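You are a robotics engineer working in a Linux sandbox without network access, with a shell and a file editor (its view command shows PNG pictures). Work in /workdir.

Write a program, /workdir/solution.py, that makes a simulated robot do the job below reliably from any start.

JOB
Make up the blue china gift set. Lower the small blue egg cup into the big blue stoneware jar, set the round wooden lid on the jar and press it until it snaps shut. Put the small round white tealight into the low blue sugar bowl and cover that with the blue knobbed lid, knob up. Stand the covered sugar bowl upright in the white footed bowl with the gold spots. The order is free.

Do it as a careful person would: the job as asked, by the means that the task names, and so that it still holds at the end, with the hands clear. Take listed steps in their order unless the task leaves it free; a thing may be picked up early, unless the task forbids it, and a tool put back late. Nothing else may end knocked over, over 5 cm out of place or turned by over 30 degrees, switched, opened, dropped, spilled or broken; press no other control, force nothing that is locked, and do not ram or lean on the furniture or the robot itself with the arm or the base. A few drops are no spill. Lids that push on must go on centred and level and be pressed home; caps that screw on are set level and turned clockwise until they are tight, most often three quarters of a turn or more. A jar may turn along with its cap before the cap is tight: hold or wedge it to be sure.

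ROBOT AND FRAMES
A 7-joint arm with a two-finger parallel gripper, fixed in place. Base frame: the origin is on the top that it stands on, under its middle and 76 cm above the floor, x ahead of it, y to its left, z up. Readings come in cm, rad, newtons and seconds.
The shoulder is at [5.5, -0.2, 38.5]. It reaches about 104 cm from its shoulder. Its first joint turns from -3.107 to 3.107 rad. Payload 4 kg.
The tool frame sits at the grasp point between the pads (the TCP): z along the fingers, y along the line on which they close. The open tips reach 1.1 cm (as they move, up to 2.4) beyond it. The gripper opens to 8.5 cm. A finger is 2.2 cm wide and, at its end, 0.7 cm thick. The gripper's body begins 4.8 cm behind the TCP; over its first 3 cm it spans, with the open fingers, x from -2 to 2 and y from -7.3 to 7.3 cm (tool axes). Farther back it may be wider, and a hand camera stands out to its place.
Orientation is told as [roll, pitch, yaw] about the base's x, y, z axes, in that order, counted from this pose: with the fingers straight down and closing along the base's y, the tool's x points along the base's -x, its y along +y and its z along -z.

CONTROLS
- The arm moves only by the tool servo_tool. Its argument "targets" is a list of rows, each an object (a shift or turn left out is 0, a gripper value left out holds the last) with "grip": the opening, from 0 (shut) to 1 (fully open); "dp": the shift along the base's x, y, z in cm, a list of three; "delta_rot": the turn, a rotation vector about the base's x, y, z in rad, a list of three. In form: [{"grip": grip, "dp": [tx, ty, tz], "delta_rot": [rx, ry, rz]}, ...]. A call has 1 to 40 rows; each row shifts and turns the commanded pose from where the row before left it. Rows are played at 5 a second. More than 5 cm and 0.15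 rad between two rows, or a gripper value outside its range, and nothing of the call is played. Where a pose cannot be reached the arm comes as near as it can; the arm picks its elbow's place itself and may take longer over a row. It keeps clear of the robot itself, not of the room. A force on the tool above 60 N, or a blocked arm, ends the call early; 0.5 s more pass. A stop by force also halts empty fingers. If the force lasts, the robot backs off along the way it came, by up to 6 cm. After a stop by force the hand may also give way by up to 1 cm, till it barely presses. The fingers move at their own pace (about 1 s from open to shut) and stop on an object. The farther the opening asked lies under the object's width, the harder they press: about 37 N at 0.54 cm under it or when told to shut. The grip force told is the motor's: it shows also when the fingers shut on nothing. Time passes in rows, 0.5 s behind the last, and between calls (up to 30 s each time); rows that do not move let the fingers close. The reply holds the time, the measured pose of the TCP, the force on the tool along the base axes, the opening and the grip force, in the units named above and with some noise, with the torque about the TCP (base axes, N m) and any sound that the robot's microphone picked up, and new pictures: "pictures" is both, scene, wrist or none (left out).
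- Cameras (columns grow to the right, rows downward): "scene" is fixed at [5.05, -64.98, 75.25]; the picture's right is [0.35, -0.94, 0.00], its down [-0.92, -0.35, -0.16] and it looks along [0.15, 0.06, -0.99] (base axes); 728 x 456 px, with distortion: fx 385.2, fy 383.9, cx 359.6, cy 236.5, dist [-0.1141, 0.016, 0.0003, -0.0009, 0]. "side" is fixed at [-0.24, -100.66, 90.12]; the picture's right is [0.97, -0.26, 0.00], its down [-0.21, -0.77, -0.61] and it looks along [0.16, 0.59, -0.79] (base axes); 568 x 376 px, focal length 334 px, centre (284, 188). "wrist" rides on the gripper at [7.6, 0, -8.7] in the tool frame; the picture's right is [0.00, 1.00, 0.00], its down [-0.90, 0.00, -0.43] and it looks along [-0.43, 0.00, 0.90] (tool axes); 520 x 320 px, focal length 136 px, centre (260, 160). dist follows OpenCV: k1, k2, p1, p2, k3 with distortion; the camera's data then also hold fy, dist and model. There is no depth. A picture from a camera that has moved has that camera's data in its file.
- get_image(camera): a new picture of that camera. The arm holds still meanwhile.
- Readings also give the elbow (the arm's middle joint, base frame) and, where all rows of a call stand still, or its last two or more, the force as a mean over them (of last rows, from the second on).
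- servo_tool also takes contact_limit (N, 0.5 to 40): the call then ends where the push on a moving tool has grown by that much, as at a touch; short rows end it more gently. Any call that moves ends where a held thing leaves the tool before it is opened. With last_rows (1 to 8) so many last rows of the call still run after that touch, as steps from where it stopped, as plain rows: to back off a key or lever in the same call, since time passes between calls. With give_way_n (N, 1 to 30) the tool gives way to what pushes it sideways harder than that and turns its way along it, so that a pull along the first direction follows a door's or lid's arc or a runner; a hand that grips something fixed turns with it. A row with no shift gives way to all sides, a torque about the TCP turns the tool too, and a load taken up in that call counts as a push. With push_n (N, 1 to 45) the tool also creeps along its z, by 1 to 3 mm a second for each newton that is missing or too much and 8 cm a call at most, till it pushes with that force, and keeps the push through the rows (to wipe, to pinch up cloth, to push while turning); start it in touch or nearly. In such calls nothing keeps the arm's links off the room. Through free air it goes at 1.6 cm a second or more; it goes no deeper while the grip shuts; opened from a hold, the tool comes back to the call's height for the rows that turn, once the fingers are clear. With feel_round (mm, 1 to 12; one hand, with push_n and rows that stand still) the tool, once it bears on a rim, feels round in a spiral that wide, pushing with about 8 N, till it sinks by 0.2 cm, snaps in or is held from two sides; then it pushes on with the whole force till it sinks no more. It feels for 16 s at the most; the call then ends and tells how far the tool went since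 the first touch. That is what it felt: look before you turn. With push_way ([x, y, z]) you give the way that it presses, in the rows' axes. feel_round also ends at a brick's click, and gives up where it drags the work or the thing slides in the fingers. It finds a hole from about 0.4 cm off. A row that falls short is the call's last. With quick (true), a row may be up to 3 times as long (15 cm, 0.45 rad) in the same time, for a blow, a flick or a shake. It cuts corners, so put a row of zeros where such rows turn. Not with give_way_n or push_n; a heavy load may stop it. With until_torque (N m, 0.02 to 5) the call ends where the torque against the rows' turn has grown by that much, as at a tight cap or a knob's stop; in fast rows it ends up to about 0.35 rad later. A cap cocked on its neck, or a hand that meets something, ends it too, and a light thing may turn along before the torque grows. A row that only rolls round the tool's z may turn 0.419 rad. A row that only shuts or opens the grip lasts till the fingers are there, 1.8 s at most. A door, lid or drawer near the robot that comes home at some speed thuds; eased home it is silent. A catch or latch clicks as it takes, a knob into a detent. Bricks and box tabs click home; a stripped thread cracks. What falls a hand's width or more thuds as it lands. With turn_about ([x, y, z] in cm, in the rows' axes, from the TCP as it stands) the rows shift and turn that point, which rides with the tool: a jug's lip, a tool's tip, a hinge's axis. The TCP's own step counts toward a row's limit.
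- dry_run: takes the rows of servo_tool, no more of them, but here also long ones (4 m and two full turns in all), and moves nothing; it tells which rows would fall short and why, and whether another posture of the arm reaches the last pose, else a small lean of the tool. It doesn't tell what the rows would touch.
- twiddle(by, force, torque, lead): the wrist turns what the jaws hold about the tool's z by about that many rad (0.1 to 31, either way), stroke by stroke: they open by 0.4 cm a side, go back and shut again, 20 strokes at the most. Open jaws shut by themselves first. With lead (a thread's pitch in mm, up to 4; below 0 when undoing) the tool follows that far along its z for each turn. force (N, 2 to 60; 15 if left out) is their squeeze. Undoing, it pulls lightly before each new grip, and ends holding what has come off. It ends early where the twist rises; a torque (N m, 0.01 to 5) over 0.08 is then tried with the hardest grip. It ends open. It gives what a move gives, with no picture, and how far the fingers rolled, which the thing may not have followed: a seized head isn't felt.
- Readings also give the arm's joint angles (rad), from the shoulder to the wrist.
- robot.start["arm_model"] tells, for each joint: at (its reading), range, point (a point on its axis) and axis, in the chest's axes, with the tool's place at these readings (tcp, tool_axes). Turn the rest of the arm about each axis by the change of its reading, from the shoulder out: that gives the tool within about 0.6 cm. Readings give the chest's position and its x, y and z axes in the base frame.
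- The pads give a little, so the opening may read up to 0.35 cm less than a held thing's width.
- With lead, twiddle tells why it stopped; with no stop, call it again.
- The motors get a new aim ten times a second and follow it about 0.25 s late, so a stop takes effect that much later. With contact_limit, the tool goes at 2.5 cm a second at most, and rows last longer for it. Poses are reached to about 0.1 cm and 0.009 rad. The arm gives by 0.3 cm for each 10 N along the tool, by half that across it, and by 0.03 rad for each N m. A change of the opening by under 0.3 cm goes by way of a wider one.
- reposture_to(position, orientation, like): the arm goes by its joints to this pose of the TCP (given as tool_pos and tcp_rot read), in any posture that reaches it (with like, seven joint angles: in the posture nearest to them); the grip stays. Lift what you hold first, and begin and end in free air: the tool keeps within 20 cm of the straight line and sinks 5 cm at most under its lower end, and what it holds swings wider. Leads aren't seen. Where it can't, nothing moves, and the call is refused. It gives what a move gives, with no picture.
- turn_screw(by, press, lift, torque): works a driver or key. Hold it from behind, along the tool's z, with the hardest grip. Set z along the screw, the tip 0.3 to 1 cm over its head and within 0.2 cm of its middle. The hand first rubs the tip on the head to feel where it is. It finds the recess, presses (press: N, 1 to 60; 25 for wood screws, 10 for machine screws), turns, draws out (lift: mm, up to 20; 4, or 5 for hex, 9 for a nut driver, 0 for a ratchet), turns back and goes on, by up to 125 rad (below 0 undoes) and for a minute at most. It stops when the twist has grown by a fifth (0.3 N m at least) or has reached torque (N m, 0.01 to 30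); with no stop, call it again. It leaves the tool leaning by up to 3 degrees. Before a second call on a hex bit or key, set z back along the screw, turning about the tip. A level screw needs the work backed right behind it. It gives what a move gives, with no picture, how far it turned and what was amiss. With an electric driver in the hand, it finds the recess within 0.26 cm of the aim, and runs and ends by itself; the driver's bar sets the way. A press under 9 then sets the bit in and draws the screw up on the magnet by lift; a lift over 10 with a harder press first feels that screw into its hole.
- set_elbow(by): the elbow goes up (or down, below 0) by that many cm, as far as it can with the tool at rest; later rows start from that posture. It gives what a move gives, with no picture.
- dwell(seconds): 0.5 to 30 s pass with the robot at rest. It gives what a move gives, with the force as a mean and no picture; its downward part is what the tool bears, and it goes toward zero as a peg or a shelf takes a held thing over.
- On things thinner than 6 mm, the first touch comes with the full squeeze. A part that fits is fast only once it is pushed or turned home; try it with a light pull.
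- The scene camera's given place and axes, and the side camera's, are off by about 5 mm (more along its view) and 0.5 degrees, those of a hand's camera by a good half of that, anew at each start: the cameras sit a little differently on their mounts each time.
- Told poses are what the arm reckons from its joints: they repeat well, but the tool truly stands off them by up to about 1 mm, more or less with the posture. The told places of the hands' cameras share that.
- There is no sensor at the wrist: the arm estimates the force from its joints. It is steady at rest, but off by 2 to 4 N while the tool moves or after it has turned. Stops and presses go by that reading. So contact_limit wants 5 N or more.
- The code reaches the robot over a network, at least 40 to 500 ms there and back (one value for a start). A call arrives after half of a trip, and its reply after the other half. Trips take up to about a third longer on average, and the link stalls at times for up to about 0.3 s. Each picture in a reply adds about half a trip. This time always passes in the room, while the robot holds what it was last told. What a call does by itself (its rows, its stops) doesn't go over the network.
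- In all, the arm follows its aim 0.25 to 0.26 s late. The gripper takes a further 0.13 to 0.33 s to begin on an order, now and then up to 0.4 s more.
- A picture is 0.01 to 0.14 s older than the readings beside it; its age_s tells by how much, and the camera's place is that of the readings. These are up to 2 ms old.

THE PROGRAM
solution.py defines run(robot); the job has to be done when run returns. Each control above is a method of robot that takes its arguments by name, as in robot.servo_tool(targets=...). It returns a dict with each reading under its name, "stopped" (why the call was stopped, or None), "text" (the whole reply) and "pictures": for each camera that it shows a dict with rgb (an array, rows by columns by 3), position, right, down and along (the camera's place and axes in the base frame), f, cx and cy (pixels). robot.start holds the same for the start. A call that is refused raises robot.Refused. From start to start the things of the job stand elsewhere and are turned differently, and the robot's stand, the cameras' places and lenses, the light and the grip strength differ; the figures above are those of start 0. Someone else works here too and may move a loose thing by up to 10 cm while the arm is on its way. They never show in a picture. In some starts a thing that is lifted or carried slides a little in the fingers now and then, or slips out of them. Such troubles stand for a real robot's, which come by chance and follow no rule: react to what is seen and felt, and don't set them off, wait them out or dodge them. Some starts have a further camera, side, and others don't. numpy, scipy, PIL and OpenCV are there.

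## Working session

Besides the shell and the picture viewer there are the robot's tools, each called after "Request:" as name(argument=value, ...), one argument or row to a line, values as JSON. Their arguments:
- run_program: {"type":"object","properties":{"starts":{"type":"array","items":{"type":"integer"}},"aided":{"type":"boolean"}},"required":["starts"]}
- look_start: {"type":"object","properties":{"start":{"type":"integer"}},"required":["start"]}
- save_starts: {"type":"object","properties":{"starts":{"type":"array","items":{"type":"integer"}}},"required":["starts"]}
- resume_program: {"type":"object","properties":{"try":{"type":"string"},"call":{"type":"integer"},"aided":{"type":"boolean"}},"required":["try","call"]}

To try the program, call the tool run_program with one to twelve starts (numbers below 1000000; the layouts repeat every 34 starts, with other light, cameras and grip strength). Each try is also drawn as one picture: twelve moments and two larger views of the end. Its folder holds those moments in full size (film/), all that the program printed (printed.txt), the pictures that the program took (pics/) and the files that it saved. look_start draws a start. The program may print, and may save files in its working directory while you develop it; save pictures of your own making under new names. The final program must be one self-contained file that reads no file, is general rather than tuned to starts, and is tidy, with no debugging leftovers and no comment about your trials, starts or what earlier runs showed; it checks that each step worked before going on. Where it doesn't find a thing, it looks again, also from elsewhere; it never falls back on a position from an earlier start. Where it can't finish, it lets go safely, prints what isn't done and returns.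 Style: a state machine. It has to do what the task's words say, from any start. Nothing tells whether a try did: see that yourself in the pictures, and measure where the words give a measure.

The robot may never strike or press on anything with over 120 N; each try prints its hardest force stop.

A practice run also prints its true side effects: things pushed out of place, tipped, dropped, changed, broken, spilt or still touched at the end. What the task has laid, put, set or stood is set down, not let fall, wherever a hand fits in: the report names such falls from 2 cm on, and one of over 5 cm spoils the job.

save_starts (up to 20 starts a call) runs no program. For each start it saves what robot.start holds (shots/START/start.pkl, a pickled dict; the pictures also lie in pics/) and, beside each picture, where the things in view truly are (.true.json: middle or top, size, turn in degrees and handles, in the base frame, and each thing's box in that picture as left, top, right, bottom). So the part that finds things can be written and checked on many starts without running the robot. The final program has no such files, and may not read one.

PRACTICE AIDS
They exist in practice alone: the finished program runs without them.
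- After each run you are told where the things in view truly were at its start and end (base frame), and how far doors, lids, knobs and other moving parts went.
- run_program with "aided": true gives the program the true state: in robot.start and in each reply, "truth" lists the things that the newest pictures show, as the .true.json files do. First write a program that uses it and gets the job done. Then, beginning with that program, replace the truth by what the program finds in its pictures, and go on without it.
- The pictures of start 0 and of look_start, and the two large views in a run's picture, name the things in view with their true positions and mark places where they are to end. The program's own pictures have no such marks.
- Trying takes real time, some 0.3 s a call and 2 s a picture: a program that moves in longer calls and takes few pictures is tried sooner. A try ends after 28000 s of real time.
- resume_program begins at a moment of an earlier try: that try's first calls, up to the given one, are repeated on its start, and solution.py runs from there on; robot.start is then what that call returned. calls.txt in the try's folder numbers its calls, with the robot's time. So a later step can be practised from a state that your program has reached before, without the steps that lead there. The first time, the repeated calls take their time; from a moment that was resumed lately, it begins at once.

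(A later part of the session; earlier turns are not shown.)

```bash
cd /workdir && cat src/e_room.py src/f_arm.py
```

```text
# ---------------------------------------------------------------- the room

PLATE = np.array([(-9, -13), (12, 21)]), 10.5  # the robot's stand: corners and top of its plate
POST = np.array([-5.5, 16.5, 0]), 2.5, 200     # and middle, radius and top of its post
TALLEST = 17                                   # height taken for what could not be seen round
MOVED = 10                                     # how far someone may move a thing
SURE, CERTAIN = 0.4, 0.65                      # merits from which a thing counts as seen, and as seen well


def disc(radius):
    x = np.arange(-int(radius), int(radius) + 1)
    return np.uint8(np.hypot(x[:, None], x) <= radius)


class Room:
    """What the cameras have shown: the things' poses, and a height map of all else."""

    HALF = 115  # the map has cells of 1 cm, this many to each side of the robot

    def __init__(self):
        cells = np.arange(-self.HALF, self.HALF + 1.0)
        self.ground = np.stack(np.meshgrid(cells, cells, [0.0], indexing="ij"), -1)[:, :, 0]
        self.poses = {}
        self.clutter = np.full(self.ground.shape[:2], float(TALLEST))
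        self.table = np.ones(self.clutter.shape, bool)
        self.work = norm(self.ground) < 105  # where the things may be
        self.unsure = set()   # things that the latest look round did not show
        self.distance = None  # from the clutter, in space
        self.edge = None      # of the table: a point on it and the direction out over it

    def besides(self, *shapes):
        return {shape: pose for shape, pose in self.poses.items() if shape not in shapes}

    def seat(self, shape):
        holder, height = SEATS[shape]
        at, axis = self.poses[holder]
        return Pose(at + height * axis, axis)

    def lookup(self, chart, points):
        cells = np.clip(np.rint(points[..., :2]).astype(int) + self.HALF, 0, 2 * self.HALF)
        return chart[cells[..., 0], cells[..., 1]]

    def chart(self, views):
        """Carves the height map: space is free where bare table is seen through it."""
        bare, seen = np.zeros((2, TALLEST + 3, *self.clutter.shape))
        for view in views:
            table = view.bare_table()
            for z in range(len(bare)):
                pixels = view.project(self.ground + UP * z)
                bare[z] += view.read(table, pixels)
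                seen[z] += view.read(view.clear, pixels)
        free = bare >= np.maximum(1, 0.25 * seen)
        free = free[:-2] & free[1:-1] & free[2:]
        free[-1] = True
        heights = free.argmax(0).astype(float)
        for shape, pose in self.poses.items():
            middle, radius, _ = shape.column(pose)
            heights[norm((self.ground - middle) * FLAT) < radius + 1.2] = 0
        self.find_edge(ndimage.binary_opening(heights == 0, disc(3)), views)
        point, out = self.edge
        self.table = (self.ground - point) @ out < -1
        self.clutter = cv2.dilate(ndimage.grey_opening(heights * self.table, 4), disc(1))
        (x0, y0), (x1, y1) = PLATE[0] + self.HALF
        self.clutter[x0:x1 + 1, y0:y1 + 1] = PLATE[1]
        self.distance = ndimage.distance_transform_edt(
            np.arange(TALLEST + 6) >= self.clutter[..., None])
        along = np.cross(UP, out)
        spread = [pose.at @ along for pose in self.poses.values()]
        self.work &= (self.table & (self.ground @ along > min(spread) - 12)
                      & (self.ground @ along < max(spread) + 12)
                      & (cv2.erode(self.clutter, disc(6)) < 2))

    def heights(self, margin, *without):
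        """The height map with the things on it, all widened by the margin."""
        heights = cv2.dilate(self.clutter, disc(margin))
        for shape, pose in self.besides(*without).items():
            middle, radius, top = shape.column(pose)
            under = norm((self.ground - middle) * FLAT) < radius + margin + MOVED * (shape in self.unsure)
            heights[under] = np.maximum(heights[under], top)
        return heights

    def crowding(self, points, *without):
        """A cost for each set of points that grows as they come near anything."""
        cells = np.moveaxis(points + self.HALF * FLAT, -1, 0)
        near = ramp(ndimage.map_coordinates(self.distance, cells, order=1, mode="nearest"), 3, 0)
        cost = 3 * (near ** 2).max(-1) + 20 * (near ** 2).mean(-1)
        columns = [shape.column(pose) for shape, pose in self.besides(*without).items()]
        for middle, radius, top in columns + [POST]:
            gap = np.maximum(norm((points - middle) * FLAT) - radius, points[..., 2] - top)
            cost += 2 * np.maximum(1.5 - gap.min(-1), 0) ** 2
        return cost

    def route(self, start, goal, radius, reachable, *without):
        """A way over the table that keeps to low ground, as points about 1 cm apart."""
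        inland = cv2.erode(np.uint8(self.table), disc(radius + 1))
        toll = (1 + 0.4 * self.heights(radius, *without) + 3 * (1 - inland)
                + 20 * ~(self.table & reachable)).ravel()
        side = len(self.ground)
        links = sparse.diags([(toll[k:] + toll[:-k]) * length for k, length in
                              ((1, 1), (side - 1, 1.41), (side, 1), (side + 1, 1.41))],
                             (1, side - 1, side, side + 1), format="csr")
        first, last = self.lookup(np.arange(side ** 2).reshape(side, side), np.array([start, goal]))
        _, onward = dijkstra(links, False, last, return_predecessors=True)
        cells = [first]
        while cells[-1] != last:
            cells.append(onward[cells[-1]])
        way = self.ground.reshape(-1, 3)[cells]
        way = ndimage.gaussian_filter1d(way, 2, axis=0, mode="nearest")
        return np.vstack([start * FLAT, way[1:-1], goal * FLAT])

    def free_spot(self, near, radius, *without):
        """The nearest place on the table with that much room, or else with the most."""
        room = ndimage.distance_transform_edt(self.table & (self.heights(0, *without) < 0.5))
        cost = norm(self.ground - near * FLAT) + 20 * np.maximum(radius - room, 0)
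        return self.ground.reshape(-1, 3)[cost.argmin()]

    def find_edge(self, bare, views):
        """Takes the longest straight border of the bare table near the things for its edge."""
        centre = np.mean([pose.at for pose in self.poses.values()], 0) * FLAT
        reach = (self.ground[bare & (norm(self.ground - centre) < 45)] - centre) @ compass(180).T
        limit = np.percentile(reach, 99, axis=0)
        best = (np.abs(reach - limit) < 1.5).sum(0).argmax()
        self.edge = centre + compass(180)[best] * (limit[best] + 1), compass(180)[best]
        self.fit_edge(centre, [view for view in views if view.tool is not None], 30)

    def fit_edge(self, near, views, length):
        point, out = self.edge
        point = near * FLAT + out * ((point - near) @ out)
        for width in (3, 2, 1, 0.5):
            along = np.cross(UP, out)
            points = point + np.linspace(-length, length, 80)[:, None] * along
            found = [view.edges(points, np.tile(out, (80, 1)), width, self.poses) for view in views]
            points, normals, miss = map(np.concatenate, zip(*found))
            J = (normals @ out)[:, None] * np.vander((points - point) @ along, 2)
            slant, shift = robust_step(J, miss, np.zeros(2), np.array([0.05, 2]))
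            point, out = point + shift * out, unit(out - slant * along)
        self.edge = point, out

    def confirm(self, shape, views):
        """Whether the thing is seen about where it was taken to be; if so, refines its pose."""
        score, pose = best_fit(shape, self.poses[shape], views, self.besides(shape))
        if score > SURE:
            self.put(shape, pose)
        return score > SURE

    def in_view(self, shape, views):
        """The largest share of the thing's outline that one of the views should show."""
        at, axis = self.poses[shape]
        return max(view.match(shape, at[None], axis, 0.35, self.besides(shape))[1][0]
                   * (norm(at - view.eye) < 45) for view in views)

    def candidates(self, shape, views, near=None, tumbled=False):
        """Rough poses at which the views look like the thing, the likeliest first."""
        ground = self.ground[self.work if near is None else norm(self.ground - near * FLAT) < 15]
        axes, levels = [UP], [ground]
        if tumbled:
            axes = [UP * math.cos(tilt) + spoke * math.sin(tilt)
                    for tilt in np.linspace(0, math.pi, 9)
                    for spoke in compass(1 + int(15 * math.sin(tilt)))]
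            raised = ground[self.lookup(self.heights(2, shape), ground) > 0]
            levels += [raised + UP * z for z in (1.5, 3)]
        if shape in SEATS and SEATS[shape][0] in self.poses:
            levels.append(self.seat(shape).at + self.ground[norm(self.ground) < 3.5])
        places, found = np.vstack(levels), []
        for axis in axes:
            lowest = min(shape.surface(Pose(np.zeros(3), axis))[:, 2].min(), 0)
            middles = places + UP * (axis[2] * shape.waist - lowest)
            votes = sum(view.vote(shape, middles) for view in views)
            middles = middles[votes > 0]
            if len(middles):
                scores = coarse_match(shape, middles - axis * shape.waist, axis, views, {})
                found += [(scores[i], Pose(middles[i] - axis * shape.waist, axis))
                          for i in peaks(middles, scores, 2 if tumbled else 5)]
        return sorted(found, key=lambda f: -f[0])[:24]

    def search(self, shape, views, near=None, tumbled=False):
        """Whether the thing is seen, anywhere or near a place; if so, notes its pose."""
        best, found = SURE, None
        for any_way_up in (False, True)[:1 + tumbled]:
            for _, pose in self.candidates(shape, views, near, any_way_up):
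                score, pose = best_fit(shape, pose, views, self.besides(shape))
                score *= 1 if pose.at[2] == 0 else 0.88
                if score > best and not self.taken(shape, pose):
                    best, found = score, pose
            if best > CERTAIN:
                break
        if found is not None:
            self.put(shape, found)
        return found is not None

    def taken(self, shape, pose):
        """Whether another thing of the same colour is known to be there."""
        return any(norm(shape.middle(pose) - other.middle(place)) < 0.7 * other.radius
                   for other, place in self.besides(shape, SEATS.get(shape, [None])[0]).items()
                   if other.outside == shape.outside and other.radius >= shape.radius - 1)

    def missing(self, shape, views):
        """Whether the views should show the thing where it was taken to be, but don't."""
        return (self.in_view(shape, views) > 0.35
                and merit(shape, self.poses[shape], views, self.besides(shape)) < SURE / 3)

    def follow_up(self, views, *without):
        """Notes the new places of things that have been moved about on the table."""
        close = [view for view in views if view.tool is not None]
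        for shape, pose in self.besides(*without).items():
            about = pose.at + self.ground[norm(self.ground) < 1.5]
            if pose.at[2] != 0 or any(coarse_match(shape, about, UP, [view], self.besides(shape)).max() > 0.35
                                      for view in views):
                self.unsure.discard(shape)
            elif not self.search(shape, close, pose.at):
                self.unsure.add(shape)

    def put(self, shape, pose):
        """Notes a thing's new pose; what is in it or on it goes along."""
        for rider in SEATS:
            if SEATS[rider][0] is shape and self.at_seat(rider):
                at, axis = self.poses[rider]
                self.put(rider, Pose(at + pose.at - self.poses[shape].at, axis))
        self.poses[shape] = pose
        self.unsure.discard(shape)

    def at_seat(self, shape):
        """Whether the thing is in or on its holder at all, however askew."""
        holder = SEATS[shape][0]
        if shape not in self.poses or holder not in self.poses:
            return False
        off = shape.middle(self.poses[shape]) - shape.middle(self.seat(shape))
        return norm(off[:2]) < 0.8 * holder.mouth and abs(off[2]) < 2.5

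    def misfit(self, shape):
        """How far a thing is off its seat: sideways, in height, and in tilt."""
        pose, seat = self.poses[shape], self.seat(shape)
        off = pose.at - seat.at
        return norm(np.cross(off, seat.axis)), off @ seat.axis, between(pose.axis, seat.axis)

    def stack(self, shape):
        """The thing and all that it rests in or on, the lowest first."""
        below = self.stack(SEATS[shape][0]) if shape in SEATS and self.at_seat(shape) else []
        return below + [shape]


# ---------------------------------------------------------------- the arm

HAND = 30.95                    # from the wrist's middle to the TCP
UPPER_ARM, FOREARM = 42.1, 31.4
NEAREST, FARTHEST = 26.2, 72.2  # of the wrist from the shoulder
CAMERA = np.array([7.6, 0, -8.7])
FULL_GAP = 8.5


class Mishap(Exception):
    """A step did not go as it should."""


def hand_points(gap):
    """Points on the outside of the hand and wrist, in tool axes."""
    t, g = tip_reach(gap), gap / 2
    fingers = np.array([(1.1, g, t), (1.1, g + 0.7, t), (0.8, g + 1.4, t - 1.5),
                        (1.9, g + 1, t - 4.2), (1.4, g + 3, t - 4.6), (1.4, g / 2 + 4.9, t - 7),
                        (1.4, 6.7, t - 9.2), (2, 0, -4.8)])
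    half = np.vstack([fingers, fingers * [-1, 1, 1], (-5, 1.8, -8), (-5, 1.8, -12),
                      (6.5, 2.2, -8), (9.7, 2.2, -8), (9.7, 2.2, -11.5)])
    wrist = [compass(8) * r - UP * z for r, z in ((3.9, 8), (4.8, 14), (4.8, 20), (4.8, 26), (5.5, 32))]
    return np.vstack([half, half * [1, -1, 1], *wrist])


class Chain:
    """The arm's joints, from the model that the robot tells."""

    def __init__(self, start):
        model = start["arm_model"]
        chest, axes = np.array(start["chest position"]), np.array(start["chest axes"])
        self.at, self.range = np.array(model["at"]), np.array(model["range"])
        self.points = np.array(model["point"]) @ axes + chest
        self.axes = np.array(model["axis"]) @ axes
        self.tcp = np.array(model["tcp"]) @ axes + chest
        self.tool = Rotation.from_matrix((np.array(model["tool_axes"]) @ axes).T).as_matrix()
        self.shoulder = np.append(self.points[0, :2], self.points[1, 2])

    def forward(self, joints):
        R, shift = np.eye(3), np.zeros(3)
        points, axes = np.empty((2, 7, 3))
        for i in range(7):
            points[i], axes[i] = R @ self.points[i] + shift, R @ self.axes[i]
            R = R @ turn(self.axes[i] * (joints[i] - self.at[i]))
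            shift = points[i] - R @ self.points[i]
        return R @ self.tcp + shift, R @ self.tool, points, axes

    def solve(self, p, R, joints):
        """Joint angles for a pose, sought from the given ones, and how far they are from a limit."""
        middle, half = self.range.mean(1), np.ptp(self.range, axis=1) / 2
        for ease in [0.15] * 50 + [0] * 6:
            at, axes_now, points, axes = self.forward(joints)
            miss = np.append((p - at) / 30, rotvec(R @ axes_now.T))
            J = np.vstack([np.cross(axes, at - points).T / 30, axes.T])
            inverse = J.T @ np.linalg.inv(J @ J.T + 1e-3 * np.eye(6))
            wish = -2 * ((joints - middle) / half) ** 7
            wish[2] -= 0.3 * joints[2]
            step = inverse @ miss + ease * (np.eye(7) - inverse @ J) @ wish
            joints = np.clip(joints + step / max(1, np.abs(step).max() / 0.4), *self.range.T)
        return joints, (half - np.abs(joints - middle)).min() if norm(miss) < 0.01 else -1


class Arm:
    """Moves the tool. A pose of it is the TCP's place p and the tool's axes R."""

    def __init__(self, robot):
        self.robot = robot
        self.chain = Chain(robot.start)
        self.shoulder = self.chain.shoulder
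        self.snapped = False  # a lid was heard to snap shut, and not to pop open since
        self.note(robot.start)

    def note(self, reply):
        self.reply = reply
        self.p = np.array(reply["tool_pos"], float)
        self.R = Rotation.from_euler("xyz", reply["tcp_rot"]).as_matrix() @ TOOL_DOWN
        self.gap = float(np.clip(reply["finger_gap"], 0, FULL_GAP))
        self.force = np.array(reply["ft_force"], float)
        self.joints = np.array(reply["joint angles"], float)
        sounds = str(reply.get("heard"))
        if "snap" in sounds or "pop" in sounds:
            self.snapped = sounds.rfind("snap") > sounds.rfind("pop")

    def wrist(self, p, R):
        return p - HAND * R[..., 2] - self.shoulder

    def posture(self, p, R):
        """With the elbow up: whether poses are in reach, and how far the hand is rolled."""
        wrist = self.wrist(p, R)
        span, ahead = norm(wrist), unit(wrist)
        cos = np.clip((span ** 2 + FOREARM ** 2 - UPPER_ARM ** 2) / (2 * span * FOREARM), -1, 1)[..., None]
        forearm = cos * ahead - np.sqrt(1 - cos ** 2) * unit(UP - ahead * ahead[..., 2:])
        x, y, z = np.einsum("...i,...ij->j...", forearm, R)
        roll = np.arctan2(y, x)
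        return (span > NEAREST) & (span < FARTHEST) & (z > -0.35) & (np.abs(roll) < 2.65), roll

    def within_reach(self, p, R):
        """The place, drawn level toward or from the shoulder as far as the arm needs."""
        wrist = self.wrist(p, R)
        least, most = np.sqrt(np.maximum(np.square([NEAREST, FARTHEST]) - wrist[2] ** 2, 0))
        return p + unit(wrist * FLAT) * (np.clip(norm(wrist[:2]), least, most) - norm(wrist[:2]))

    def attitude(self, p, R):
        """How a downward tool leans (two numbers) and is rolled, seen from the shoulder."""
        R = turn(-UP * bearing(p - self.shoulder)) @ R
        lean = align(-UP, R[:, 2])
        return rotvec(lean) + UP * bearing(lean.T @ R[:, 0])

    def axes(self, p, attitude):
        return (turn(UP * bearing(p - self.shoulder)) @ turn(attitude * FLAT)
                @ frame(-UP, toward(attitude[2])))

    def arc(self, p):
        """Points from the TCP to p that go round the shoulder."""
        a, b = (self.p - self.shoulder) * FLAT, (p - self.shoulder) * FLAT
        polar = np.linspace((bearing(a), norm(a)), (bearing(b), norm(b)), int(norm(b - a)) + 20)
        return self.shoulder * FLAT + toward(polar[:, 0]) * polar[:, 1:]

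    def rows(self, path, step):
        """Rows of even pace along poses, from where the tool stands."""
        places = np.array([self.p] + [p for p, _ in path])
        turns = Rotation.from_matrix([self.R] + [R for _, R in path])
        pace = np.maximum(norm(np.diff(places, axis=0)) / step,
                          (turns[1:] * turns[:-1].inv()).magnitude() / min(0.14, 0.03 + step / 20))
        time = np.append(0, np.cumsum(pace + 1e-6))
        ticks = np.linspace(0, time[-1], math.ceil(time[-1]) + 1)
        places = np.column_stack([np.interp(ticks, time, x) for x in places.T])
        turns = Slerp(time, turns)(ticks)
        return [{"dp": dp.tolist(), "delta_rot": dr.tolist()} for dp, dr in
                zip(np.diff(places, axis=0), (turns[1:] * turns[:-1].inv()).as_rotvec())]

    def follow(self, path, step=3.5, gap=None, **options):
        """Whether the tool went along the poses without being stopped."""
        rows = self.rows(path, step)
        if gap is not None:
            rows[0]["grip"] = gap / FULL_GAP
        for first in range(0, len(rows), 40):
            self.note(self.robot.servo_tool(targets=rows[first:first + 40], **options))
            if self.reply["stopped"]:
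                return False
        return True

    def move(self, p, R=None, step=1.5, gap=None):
        """A straight move through free air."""
        path = [(p, self.R if R is None else R)]
        if not self.follow(path, step, gap) and "left the tool" in self.reply["stopped"]:
            self.follow(path, step, gap)
        if norm(self.p - p) > 1.5:
            raise Mishap("the arm did not get where it was sent")

    def creep(self, p, R=None, step=0.5, slack=0.0, limit=6):
        """Feels its way toward p and gives how far short of it something stopped it, or None.

        The force reading is noisy, so a stop sooner than slack before p is tried again."""
        path = [(p, self.R if R is None else R)]
        for _ in range(8):
            before = self.p
            if self.follow(path, step, contact_limit=limit):
                if norm(self.p - p) > 1.5:
                    raise Mishap("the arm did not get where it was sent")
                return None
            if norm(self.p - p) < slack or norm(self.p - before) < 0.15:
                break
            step = min(step, 0.3)
        return norm(self.p - p)

    def grip(self, gap):
        self.note(self.robot.servo_tool(targets=[{"grip": min(gap / FULL_GAP, 1)}]))

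    def reposture(self, p, R, joints):
        angles = Rotation.from_matrix(R @ TOOL_DOWN).as_euler("xyz")
        self.note(self.robot.reposture_to(position=p.tolist(), orientation=angles.tolist(),
                                          like=joints.tolist()))
        if norm(self.p - p) > 2:
            raise Mishap("the arm did not take the new posture")
```

```bash
cd /workdir && sed -n 1,400p src/g_job.py
```

```text
# ---------------------------------------------------------------- the job

SPINS = np.array([turn(UP * angle) for angle in np.radians(np.arange(0, 360, 10))])
LEANS = np.radians([0, 5, -5, 9, -9, 14, -14, 20, -20, 28, -28, 36, -36, 45, 54])
RIGHTING_LEANS = np.radians(np.arange(-170, 181, 10))
MOST_LEAN = math.radians(56)
LOWERED = {TEALIGHT: 3.7, EGG_CUP: 7.3}  # how far the fingertips go down into the holder
LID_BEYOND_TIPS = 3.6                    # the middle of the wooden lid when it is pinched
SPREAD = 4.2                             # the opening with which the fingertips bear on that lid
TRIES = 7                                # for each thing
STEPS = {TEALIGHT: "the tealight is not in the sugar bowl",
         SUGAR_BOWL: "the sugar bowl does not stand upright in the footed bowl",
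         KNOB_LID: "the knobbed lid does not sit on the sugar bowl",
         EGG_CUP: "the egg cup is not in the jar",
         WOODEN_LID: "the wooden lid is not pressed shut on the jar"}

Pinch = namedtuple("Pinch", "spot ahead hand joints")  # how the wooden lid is taken at the edge


class State(Enum):
    SURVEY = auto()    # find the things, the clutter and the table's edge
    CHOOSE = auto()    # take up the first step that is not done
    FIND = auto()      # look again for a thing that is not where it was
    GRASP = auto()
    CARRY = auto()
    SET_DOWN = auto()
    STAND = auto()     # stand the held thing on a free spot of the table
    SLIDE = auto()     # the wooden lid is too wide to grasp: slide it over the table's edge,
    PINCH = auto()     # take it there from the side,
    LAY = auto()       # lay it on the jar,
    CENTRE = auto()    # push it to the middle
    PRESS = auto()     # and press it home
    CHECK = auto()
    RECOVER = auto()
    FINISH = auto()
    END = auto()


def leaning(angle):
    """Axes of a downward tool that leans about the line on which its fingers close."""
    return turn([0, -angle, 0]) @ frame(-UP, toward(0.0))


def side_pose(tip, ahead, hand, pitch, gap):
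    """The pose of a tool that points ahead, pitch degrees down, with its lower fingertip at tip."""
    R = turn(np.cross(UP, ahead) * math.radians(pitch))
    return (tip - tip_reach(gap) * R @ ahead + gap / 2 * R @ UP,
            frame(R @ ahead, hand * np.cross(UP, ahead)))


class Job:
    def __init__(self, robot):
        self.robot, self.arm, self.room = robot, Arm(robot), Room()
        self.fixed_cameras = [name for name in robot.start["pictures"] if name != "wrist"]
        self.front = bearing(self.arm.p - self.arm.shoulder)  # the hand starts over the work
        self.mount = np.zeros(6)  # error of the wrist camera's told place
        self.thing = None         # what the present step is about
        self.held = None          # its pose in tool axes while it is in the hand
        self.grip = None
        self.approach = None
        self.way_back = []        # poses that lay the pinched lid on the table again
        self.pressed_home = False
        self.tries = Counter()
        self.visits = Counter()

    def run(self):
        state = State.SURVEY
        while state is not State.END:
            self.visits[state] += 1
            try:
                if self.visits[state] > 6:
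                    raise Mishap("the step makes no headway")
                state = getattr(self, state.name.lower())()
            except (Mishap, self.robot.Refused) as trouble:
                print(f"{state.name.lower()}: {trouble}")
                if state is State.FINISH:
                    state = State.END
                else:
                    state = State.RECOVER if self.visits[State.RECOVER] < 4 else State.FINISH
        undone = [text for thing, text in STEPS.items() if not self.done(thing)]
        print("Not done: " + "; ".join(undone) + "." if undone else "The gift set is made up.")

    def done(self, thing):
        room = self.room
        if thing is WOODEN_LID:
            return self.pressed_home
        if not room.at_seat(thing) or room.seat(thing).axis[2] < 0.8:
            return False
        aside, above, tilt = room.misfit(thing)
        if thing is SUGAR_BOWL:
            lenient = self.tries[thing] > 2 or self.tries[KNOB_LID] > 0
            return tilt < math.radians(9 if lenient else 5) or room.at_seat(KNOB_LID)
        if thing is KNOB_LID:
            return aside < 0.45 and above < 0.28 and tilt < math.radians(5)
        return True

    # ------------------------------------------------------------ looking

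    def view(self, camera, picture):
        if camera != "wrist":
            return View(picture)
        arm = self.arm
        view = View(picture, (arm.p, arm.R))
        view.mount(self.mount)
        for hull in hand_hulls(arm.gap):
            view.cover(arm.p + hull @ arm.R.T)
        return view

    def look(self, camera="wrist"):
        self.keep_hold()
        return self.view(camera, self.robot.get_image(camera=camera)["pictures"][camera])

    def look_from_afar(self):
        return [self.look(camera) for camera in self.fixed_cameras]

    def vantage(self, eye, twists):
        """A downward pose with the camera near eye."""
        arm, options = self.arm, []
        for twist in twists:
            for lean in np.radians(np.arange(0, 50, 5)):
                R = arm.axes(eye, np.array([0, -lean, twist]))
                wanted = eye - R @ CAMERA
                p = arm.within_reach(wanted, R)
                p += unit((p - POST[0]) * FLAT) * max(15 - norm((p - POST[0]) * FLAT), 0)
                turning = abs(twist - arm.attitude(arm.p, arm.R)[2])
                options.append((norm(p - wanted) + 8 * lean + 0.6 * turning, p, R))
        return min(options, key=lambda option: option[0])[1:]

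    def look_round(self, point):
        """Three close views of a place: from above it and from two sides."""
        eye = point + 17 * UP
        p, R = self.vantage(eye, np.linspace(-2.4, 2.4, 13))
        self.travel(p, R)
        views = [self.look()]
        twist = self.arm.attitude(p, R)[2]
        for side in (-8, 8):
            self.travel(*self.vantage(eye + R @ [3, side, 0] * FLAT, [twist]))
            views.append(self.look())
        return views

    def sweep(self, points, height):
        """Views from high over the points, with the hand turned to and fro."""
        views = []
        for point, twist in zip(points, cycle((1.9, 0, -1.9, 0))):
            out = (point - self.arm.shoulder) * FLAT
            p = self.arm.shoulder * FLAT + unit(out) * np.clip(norm(out), 35, 63) + height * UP
            self.travel(p, self.arm.axes(p, UP * twist), gap=0 if self.held is None else None)
            views.append(self.look())
        return views

    def wide_sweep(self, radius):
        """Views from an arc round the robot, on the side where the work is."""
        shoulder, room = self.arm.shoulder, self.room
        spread = 0.6 if room.edge is None else 1.8
        arc = shoulder + radius * toward(self.front + np.linspace(-spread, spread, 100))
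        arc = arc[room.lookup(room.work, arc)]
        return self.sweep(arc[len(arc) // 12::len(arc) // 6 + 1], 32)

    def locate(self, shape):
        """Looks for a thing where it was, where the fixed cameras suggest, and then all over."""
        room = self.room

        def seen_at(pose):
            middle = shape.middle(pose)
            views = self.look_round(middle + UP * shape.waist)
            room.follow_up(views, shape, self.thing)
            if not room.search(shape, views, middle, tumbled=shape in SEATS):
                return False
            found = shape.middle(room.poses[shape])
            return norm(found - middle) < 5 or room.search(
                shape, self.look_round(found + UP * shape.waist), found, tumbled=shape in SEATS)

        if shape in room.poses and seen_at(room.poses[shape]):
            return
        for radius in (40, 62):
            views = self.wide_sweep(radius) + self.look_from_afar()
            hints = (room.candidates(shape, views)
                     + room.candidates(shape, views, tumbled=shape.outside == "blue"))
            hints = [hint for hint in hints if not room.taken(shape, hint[1])]
            places = np.array([shape.middle(pose) for _, pose in hints])
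            if any(seen_at(hints[i][1]) for i in peaks(places, np.array([s for s, _ in hints]), 2)):
                return
        room.poses.pop(shape, None)
        self.tries[self.thing] += TRIES // 2
        raise Mishap(f"the {shape.name} is not to be seen")

    # ------------------------------------------------------------ moving

    def take_hold(self, pose):
        arm = self.arm
        self.held = Pose((pose.at - arm.p) @ arm.R, pose.axis @ arm.R)
        self.keep_hold()

    def keep_hold(self):
        """Notes where the held thing now is, and makes sure that the fingers still have it."""
        arm = self.arm
        if self.held is None:
            return
        at, axis = arm.p + arm.R @ self.held.at, arm.R @ self.held.axis
        if arm.gap < max(0.15, self.grip.width - 1.2) or "left the tool" in (arm.reply["stopped"] or ""):
            self.held = None
            self.room.put(self.thing, Pose(at * FLAT, UP))
            raise Mishap(f"the {self.thing.name} is not in the fingers")
        self.room.put(self.thing, Pose(at, axis))

    def measure_held(self, views):
        if self.thing not in LOWERED and self.room.confirm(self.thing, views):
            self.take_hold(self.room.poses[self.thing])

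    def let_go(self, gap):
        self.keep_hold()
        self.held = None
        self.arm.grip(gap)

    def load(self):
        """The held thing and what is in it."""
        return [shape for shape in self.room.poses
                if self.held is not None and self.thing in self.room.stack(shape)]

    def course(self, p, R, way, gap):
        """Downward poses along the way that end over p and pass above everything.

        An empty hand keeps its height; a held thing stays as low as it can."""
        arm, empty = self.arm, self.held is None
        margin = 2.5 if empty else 1.5
        body, pivot = np.vstack([hand_points(arm.gap), hand_points(gap)]), np.zeros(3)
        if not empty:
            pivot = self.thing.middle(self.held)
            body = np.vstack([body, self.thing.surface(self.held), self.held.at])
        first, last = arm.attitude(arm.p, arm.R), arm.attitude(p, R)
        if abs(first[2]) > 2.5:
            first[2] = arm.joints[6] + wrap(first[2] - arm.joints[6])
        share = np.cumsum(ramp(norm(way - POST[0]), 14, 17) + 0.01)
        share = (share - share[0]) / (share[-1] - share[0])
        heights = self.room.heights(margin, *self.load())
        path, needs = [], []
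        for point, part, z in zip(way, share, np.linspace(arm.p[2], p[2], len(way))):
            place = point
            for _ in range(3):
                axes = arm.axes(place, first + part * (last - first))
                place = point - axes @ pivot * FLAT + z * UP
            place = arm.within_reach(place, axes)
            points = place * FLAT + body @ axes.T
            need = (self.room.lookup(heights, points) - points[:, 2]).max() + margin
            needs.append(max(need, z) if empty else need)
            path.append((place * FLAT, axes))
        needs[-1] = max(needs[-1], p[2])
        gone = np.append(0, np.cumsum(norm(np.diff(way, axis=0))))
        levels = (needs - 1.5 * np.maximum(np.abs(gone - gone[:, None]) - 1.5, 0)).max(1)
        return [(arm.within_reach(place + z * UP, axes), axes) for (place, axes), z in zip(path, levels)]

    def fly(self, path, gap=None):
        arrived = self.arm.follow(path, 3.5 if self.held is None else 2, gap)
        self.keep_hold()
        p, R = path[-1]
        if not arrived:
            raise Mishap("the arm was stopped on its way")
        if norm(self.arm.p - p) > 1.5 or norm(rotvec(self.arm.R @ R.T)) > 0.1:
            raise Mishap("the arm did not get where it was sent")

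    def travel(self, p, R, gap=None):
        """Goes to a downward pose, or to as near above it as is safe."""
        arm = self.arm
        if self.held is None:
            way = arm.arc(p)
        else:
            pivot = self.thing.middle(self.held)
            way = np.linspace(arm.p + arm.R @ pivot, p + R @ pivot, int(norm(p - arm.p)) + 10) * FLAT
        self.fly(self.course(p, R, way, arm.gap if gap is None else gap), gap)

    def low_course(self, p, R):
        """A course for the held thing that goes round what is tall."""
        arm, pivot = self.arm, self.thing.middle(self.held)
        start, goal = arm.p + arm.R @ pivot, p + R @ pivot
        out = norm((self.room.ground - arm.shoulder) * FLAT)
        most = max(70, *norm((np.array([start, goal]) - arm.shoulder) * FLAT) + 1)
        way = self.room.route(start, goal, max(self.thing.radius + 2, 5),
                              (out > NEAREST) & (out < most), *self.load())
        return self.course(p, R, way, arm.gap)

    def rate(self, p, R, gap, *without):
        """The cost of working at each of many poses, and the hand's roll there."""
        reached, roll = self.arm.posture(p, R)
        reached &= self.arm.posture(p + 3 * UP, R)[0] & self.arm.posture(p + 6 * UP, R)[0]
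        points = p[:, None] + np.einsum("nij,kj->nki", R, hand_points(gap))
        lean = np.arccos(np.clip(-R[:, 2, 2], -1, 1))
        cost = (self.room.crowding(points, *without) + 2 * lean + 4 * lean ** 2
                + 10 * R[:, 2, 1] ** 2 + 0.03 * roll ** 2
                + 4 * ramp(norm(self.arm.wrist(p + 9 * UP, R)), FARTHEST - 2, FARTHEST + 1))
        return np.where(reached & (points[..., 2].min(1) > 0.1), cost, np.inf), roll

    def placings(self, held, grip):
        """Poses of the tool that put the held thing in its place, with their costs and rolls."""
        thing, room = self.thing, self.room
        holder, seat = SEATS[thing][0], room.seat(thing)
        spins = align(UP, seat.axis) @ SPINS
        if thing in LOWERED:
            R = np.concatenate([spins @ leaning(lean) for lean in LEANS[:11]])
            p = holder.top(room.poses[holder]) + (LOWERED[thing] - tip_reach(grip.width)) * R[..., 2]
        else:
            R = spins @ align(held.axis, UP)
            p = seat.at - R @ held.at
        cost, roll = self.rate(p, R, grip.loose, thing, *room.stack(holder))
        coming = (seat.at - room.poses[thing].at) * FLAT
        cost += 1 - R[..., 0] @ coming / max(norm(coming), 10)  # the camera should see ahead
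        if thing in LOWERED:
            cost += 10 * norm(R[..., 2] + seat.axis)
        return p, R, cost, roll

    def standings(self, held, grip, spot):
        """The same for standing it on a spot of the table, as nearly upright as the hand can."""
        level = align(held.axis, UP)
        excess = max(between(level[:, 2], -UP) - MOST_LEAN, 0)
        about = level[:, 1] * math.copysign(1, np.cross(level[:, 2], -UP) @ level[:, 1])
        level = turn(about * excess) @ level
        lowest = (np.vstack([self.thing.surface(held), held.at]) @ level[2]).min()
        R = SPINS @ level
        p = (spot - R @ self.thing.middle(held)) * FLAT - lowest * UP
        p[:, 2] = np.maximum(p[:, 2], 0.2 - (hand_points(grip.width) @ level[2]).min())
        cost, roll = self.rate(p, R, grip.loose, self.thing)
        return p, R, cost + 12 * excess + 3 * (p[:, 2] + lowest), roll

    def best(self, p, R, cost, roll):
        """The cheapest of the rated poses, counting the turn from where the hand is."""
        cost = cost + 0.3 * np.abs(roll - self.arm.posture(self.arm.p, self.arm.R)[1])
        if not np.isfinite(cost.min()):
            raise Mishap("the place is out of reach")
        return p[cost.argmin()], R[cost.argmin()]

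    def plan_grasp(self, fallen):
        """The grip and the pose of the tool that suit both taking the thing and putting it down."""
        thing, pose = self.thing, self.room.poses[self.thing]
        spot = self.room.free_spot(thing.middle(pose), thing.bound + 3, thing)
        roll_now = self.arm.posture(self.arm.p, self.arm.R)[1]
        options = []
        for grip in RIGHTING_GRIPS[thing] if fallen else [GRIPS[thing]]:
            for lean, side in product(RIGHTING_LEANS if fallen else LEANS, {grip.offset, -grip.offset}):
                R = align(UP, pose.axis) @ SPINS @ leaning(lean)
                p = (pose.at + grip.height * pose.axis + side * R[..., 1]
                     - (tip_reach(grip.width) - grip.depth) * R[..., 2])
                tips = p[:, 2] + (R[:, 2] @ hand_points(grip.width).T).min(1)
                p[:, 2] += np.clip(0.3 - tips, 0, 0.7)
                cost, roll = self.rate(p, R, grip.wide, thing)
                cost += 0.1 * np.abs(roll - roll_now)
                if np.isfinite(cost.min()):
                    k = cost.argmin()
                    held = Pose((pose.at - p[k]) @ R[k], pose.axis @ R[k])
                    _, _, later, roll_later = (self.standings(held, grip, spot) if fallen
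                                               else self.placings(held, grip))
                    cost += (later + 0.3 * np.abs(roll[:, None] - roll_later)).min(1)
                    options.append((cost.min(), grip, p[cost.argmin()], R[cost.argmin()]))
        options = [option for option in options if np.isfinite(option[0])]
        if not options:
            raise Mishap(f"the {thing.name} is out of reach")
        return min(options, key=lambda option: option[0])[1:]

    def upright_hand(self, tips, line, gap, *without):
        """A pose with the fingertips at tips, pointing down, and the tool's x along a line."""
        R = np.array([turn(UP * bearing(way)) @ leaning(lean) for way in (line, -line) for lean in LEANS])
        p = tips - tip_reach(gap) * R[..., 2]
        return self.best(p, R, *self.rate(p, R, gap, *without))

    def point_down(self):
        """Rises clear of everything and takes the plain posture with the tool downward."""
        arm = self.arm
        arm.follow([(arm.within_reach(arm.p * FLAT + max(arm.p[2], 29) * UP, arm.R), arm.R)], 2)
        out = (arm.p - arm.shoulder) * FLAT
        p = arm.shoulder * FLAT + unit(out) * np.clip(norm(out), 38, 58) + 30 * UP
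        R = arm.axes(p, np.zeros(3))
        arm.reposture(p, R, arm.chain.solve(p, R, np.array([bearing(out), 0.5, 0, 1.5, 0, 1.1, 0]))[0])

    # ------------------------------------------------------------ the states

    def survey(self):
        room = self.room
        if self.visits[State.SURVEY] == 1:
            first = [self.view(*item) for item in self.robot.start["pictures"].items()]
        else:
            first = self.wide_sweep(50) + self.look_from_afar()
        hints = [room.candidates(shape, first)[:1] for shape in THINGS if shape is not TEALIGHT]
        places = [pose.at for hint in hints for score, pose in hint if score > 0.3]
        if len(places) < 2:
            return State.SURVEY
        ends = max(product(places, places), key=lambda e: norm(e[0] - e[1]) + 0.01 * norm(e[1]))
        views = self.sweep(np.linspace(*ends, 8), 23)
        rough = {shape: pose for shape in THINGS if shape.outside != "white"
                 for score, pose in room.candidates(shape, views)[:1] if score > 0.3}
        if len(rough) < 2:
            return State.SURVEY
        self.mount = calibrate(views, rough)
        for view in views:
            view.mount(self.mount)
        if sum([room.search(shape, views) for shape in THINGS]) < 3:
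            return State.SURVEY
        room.chart(views + first + self.look_from_afar())
        return State.CHOOSE

    def choose(self):
        room = self.room
```

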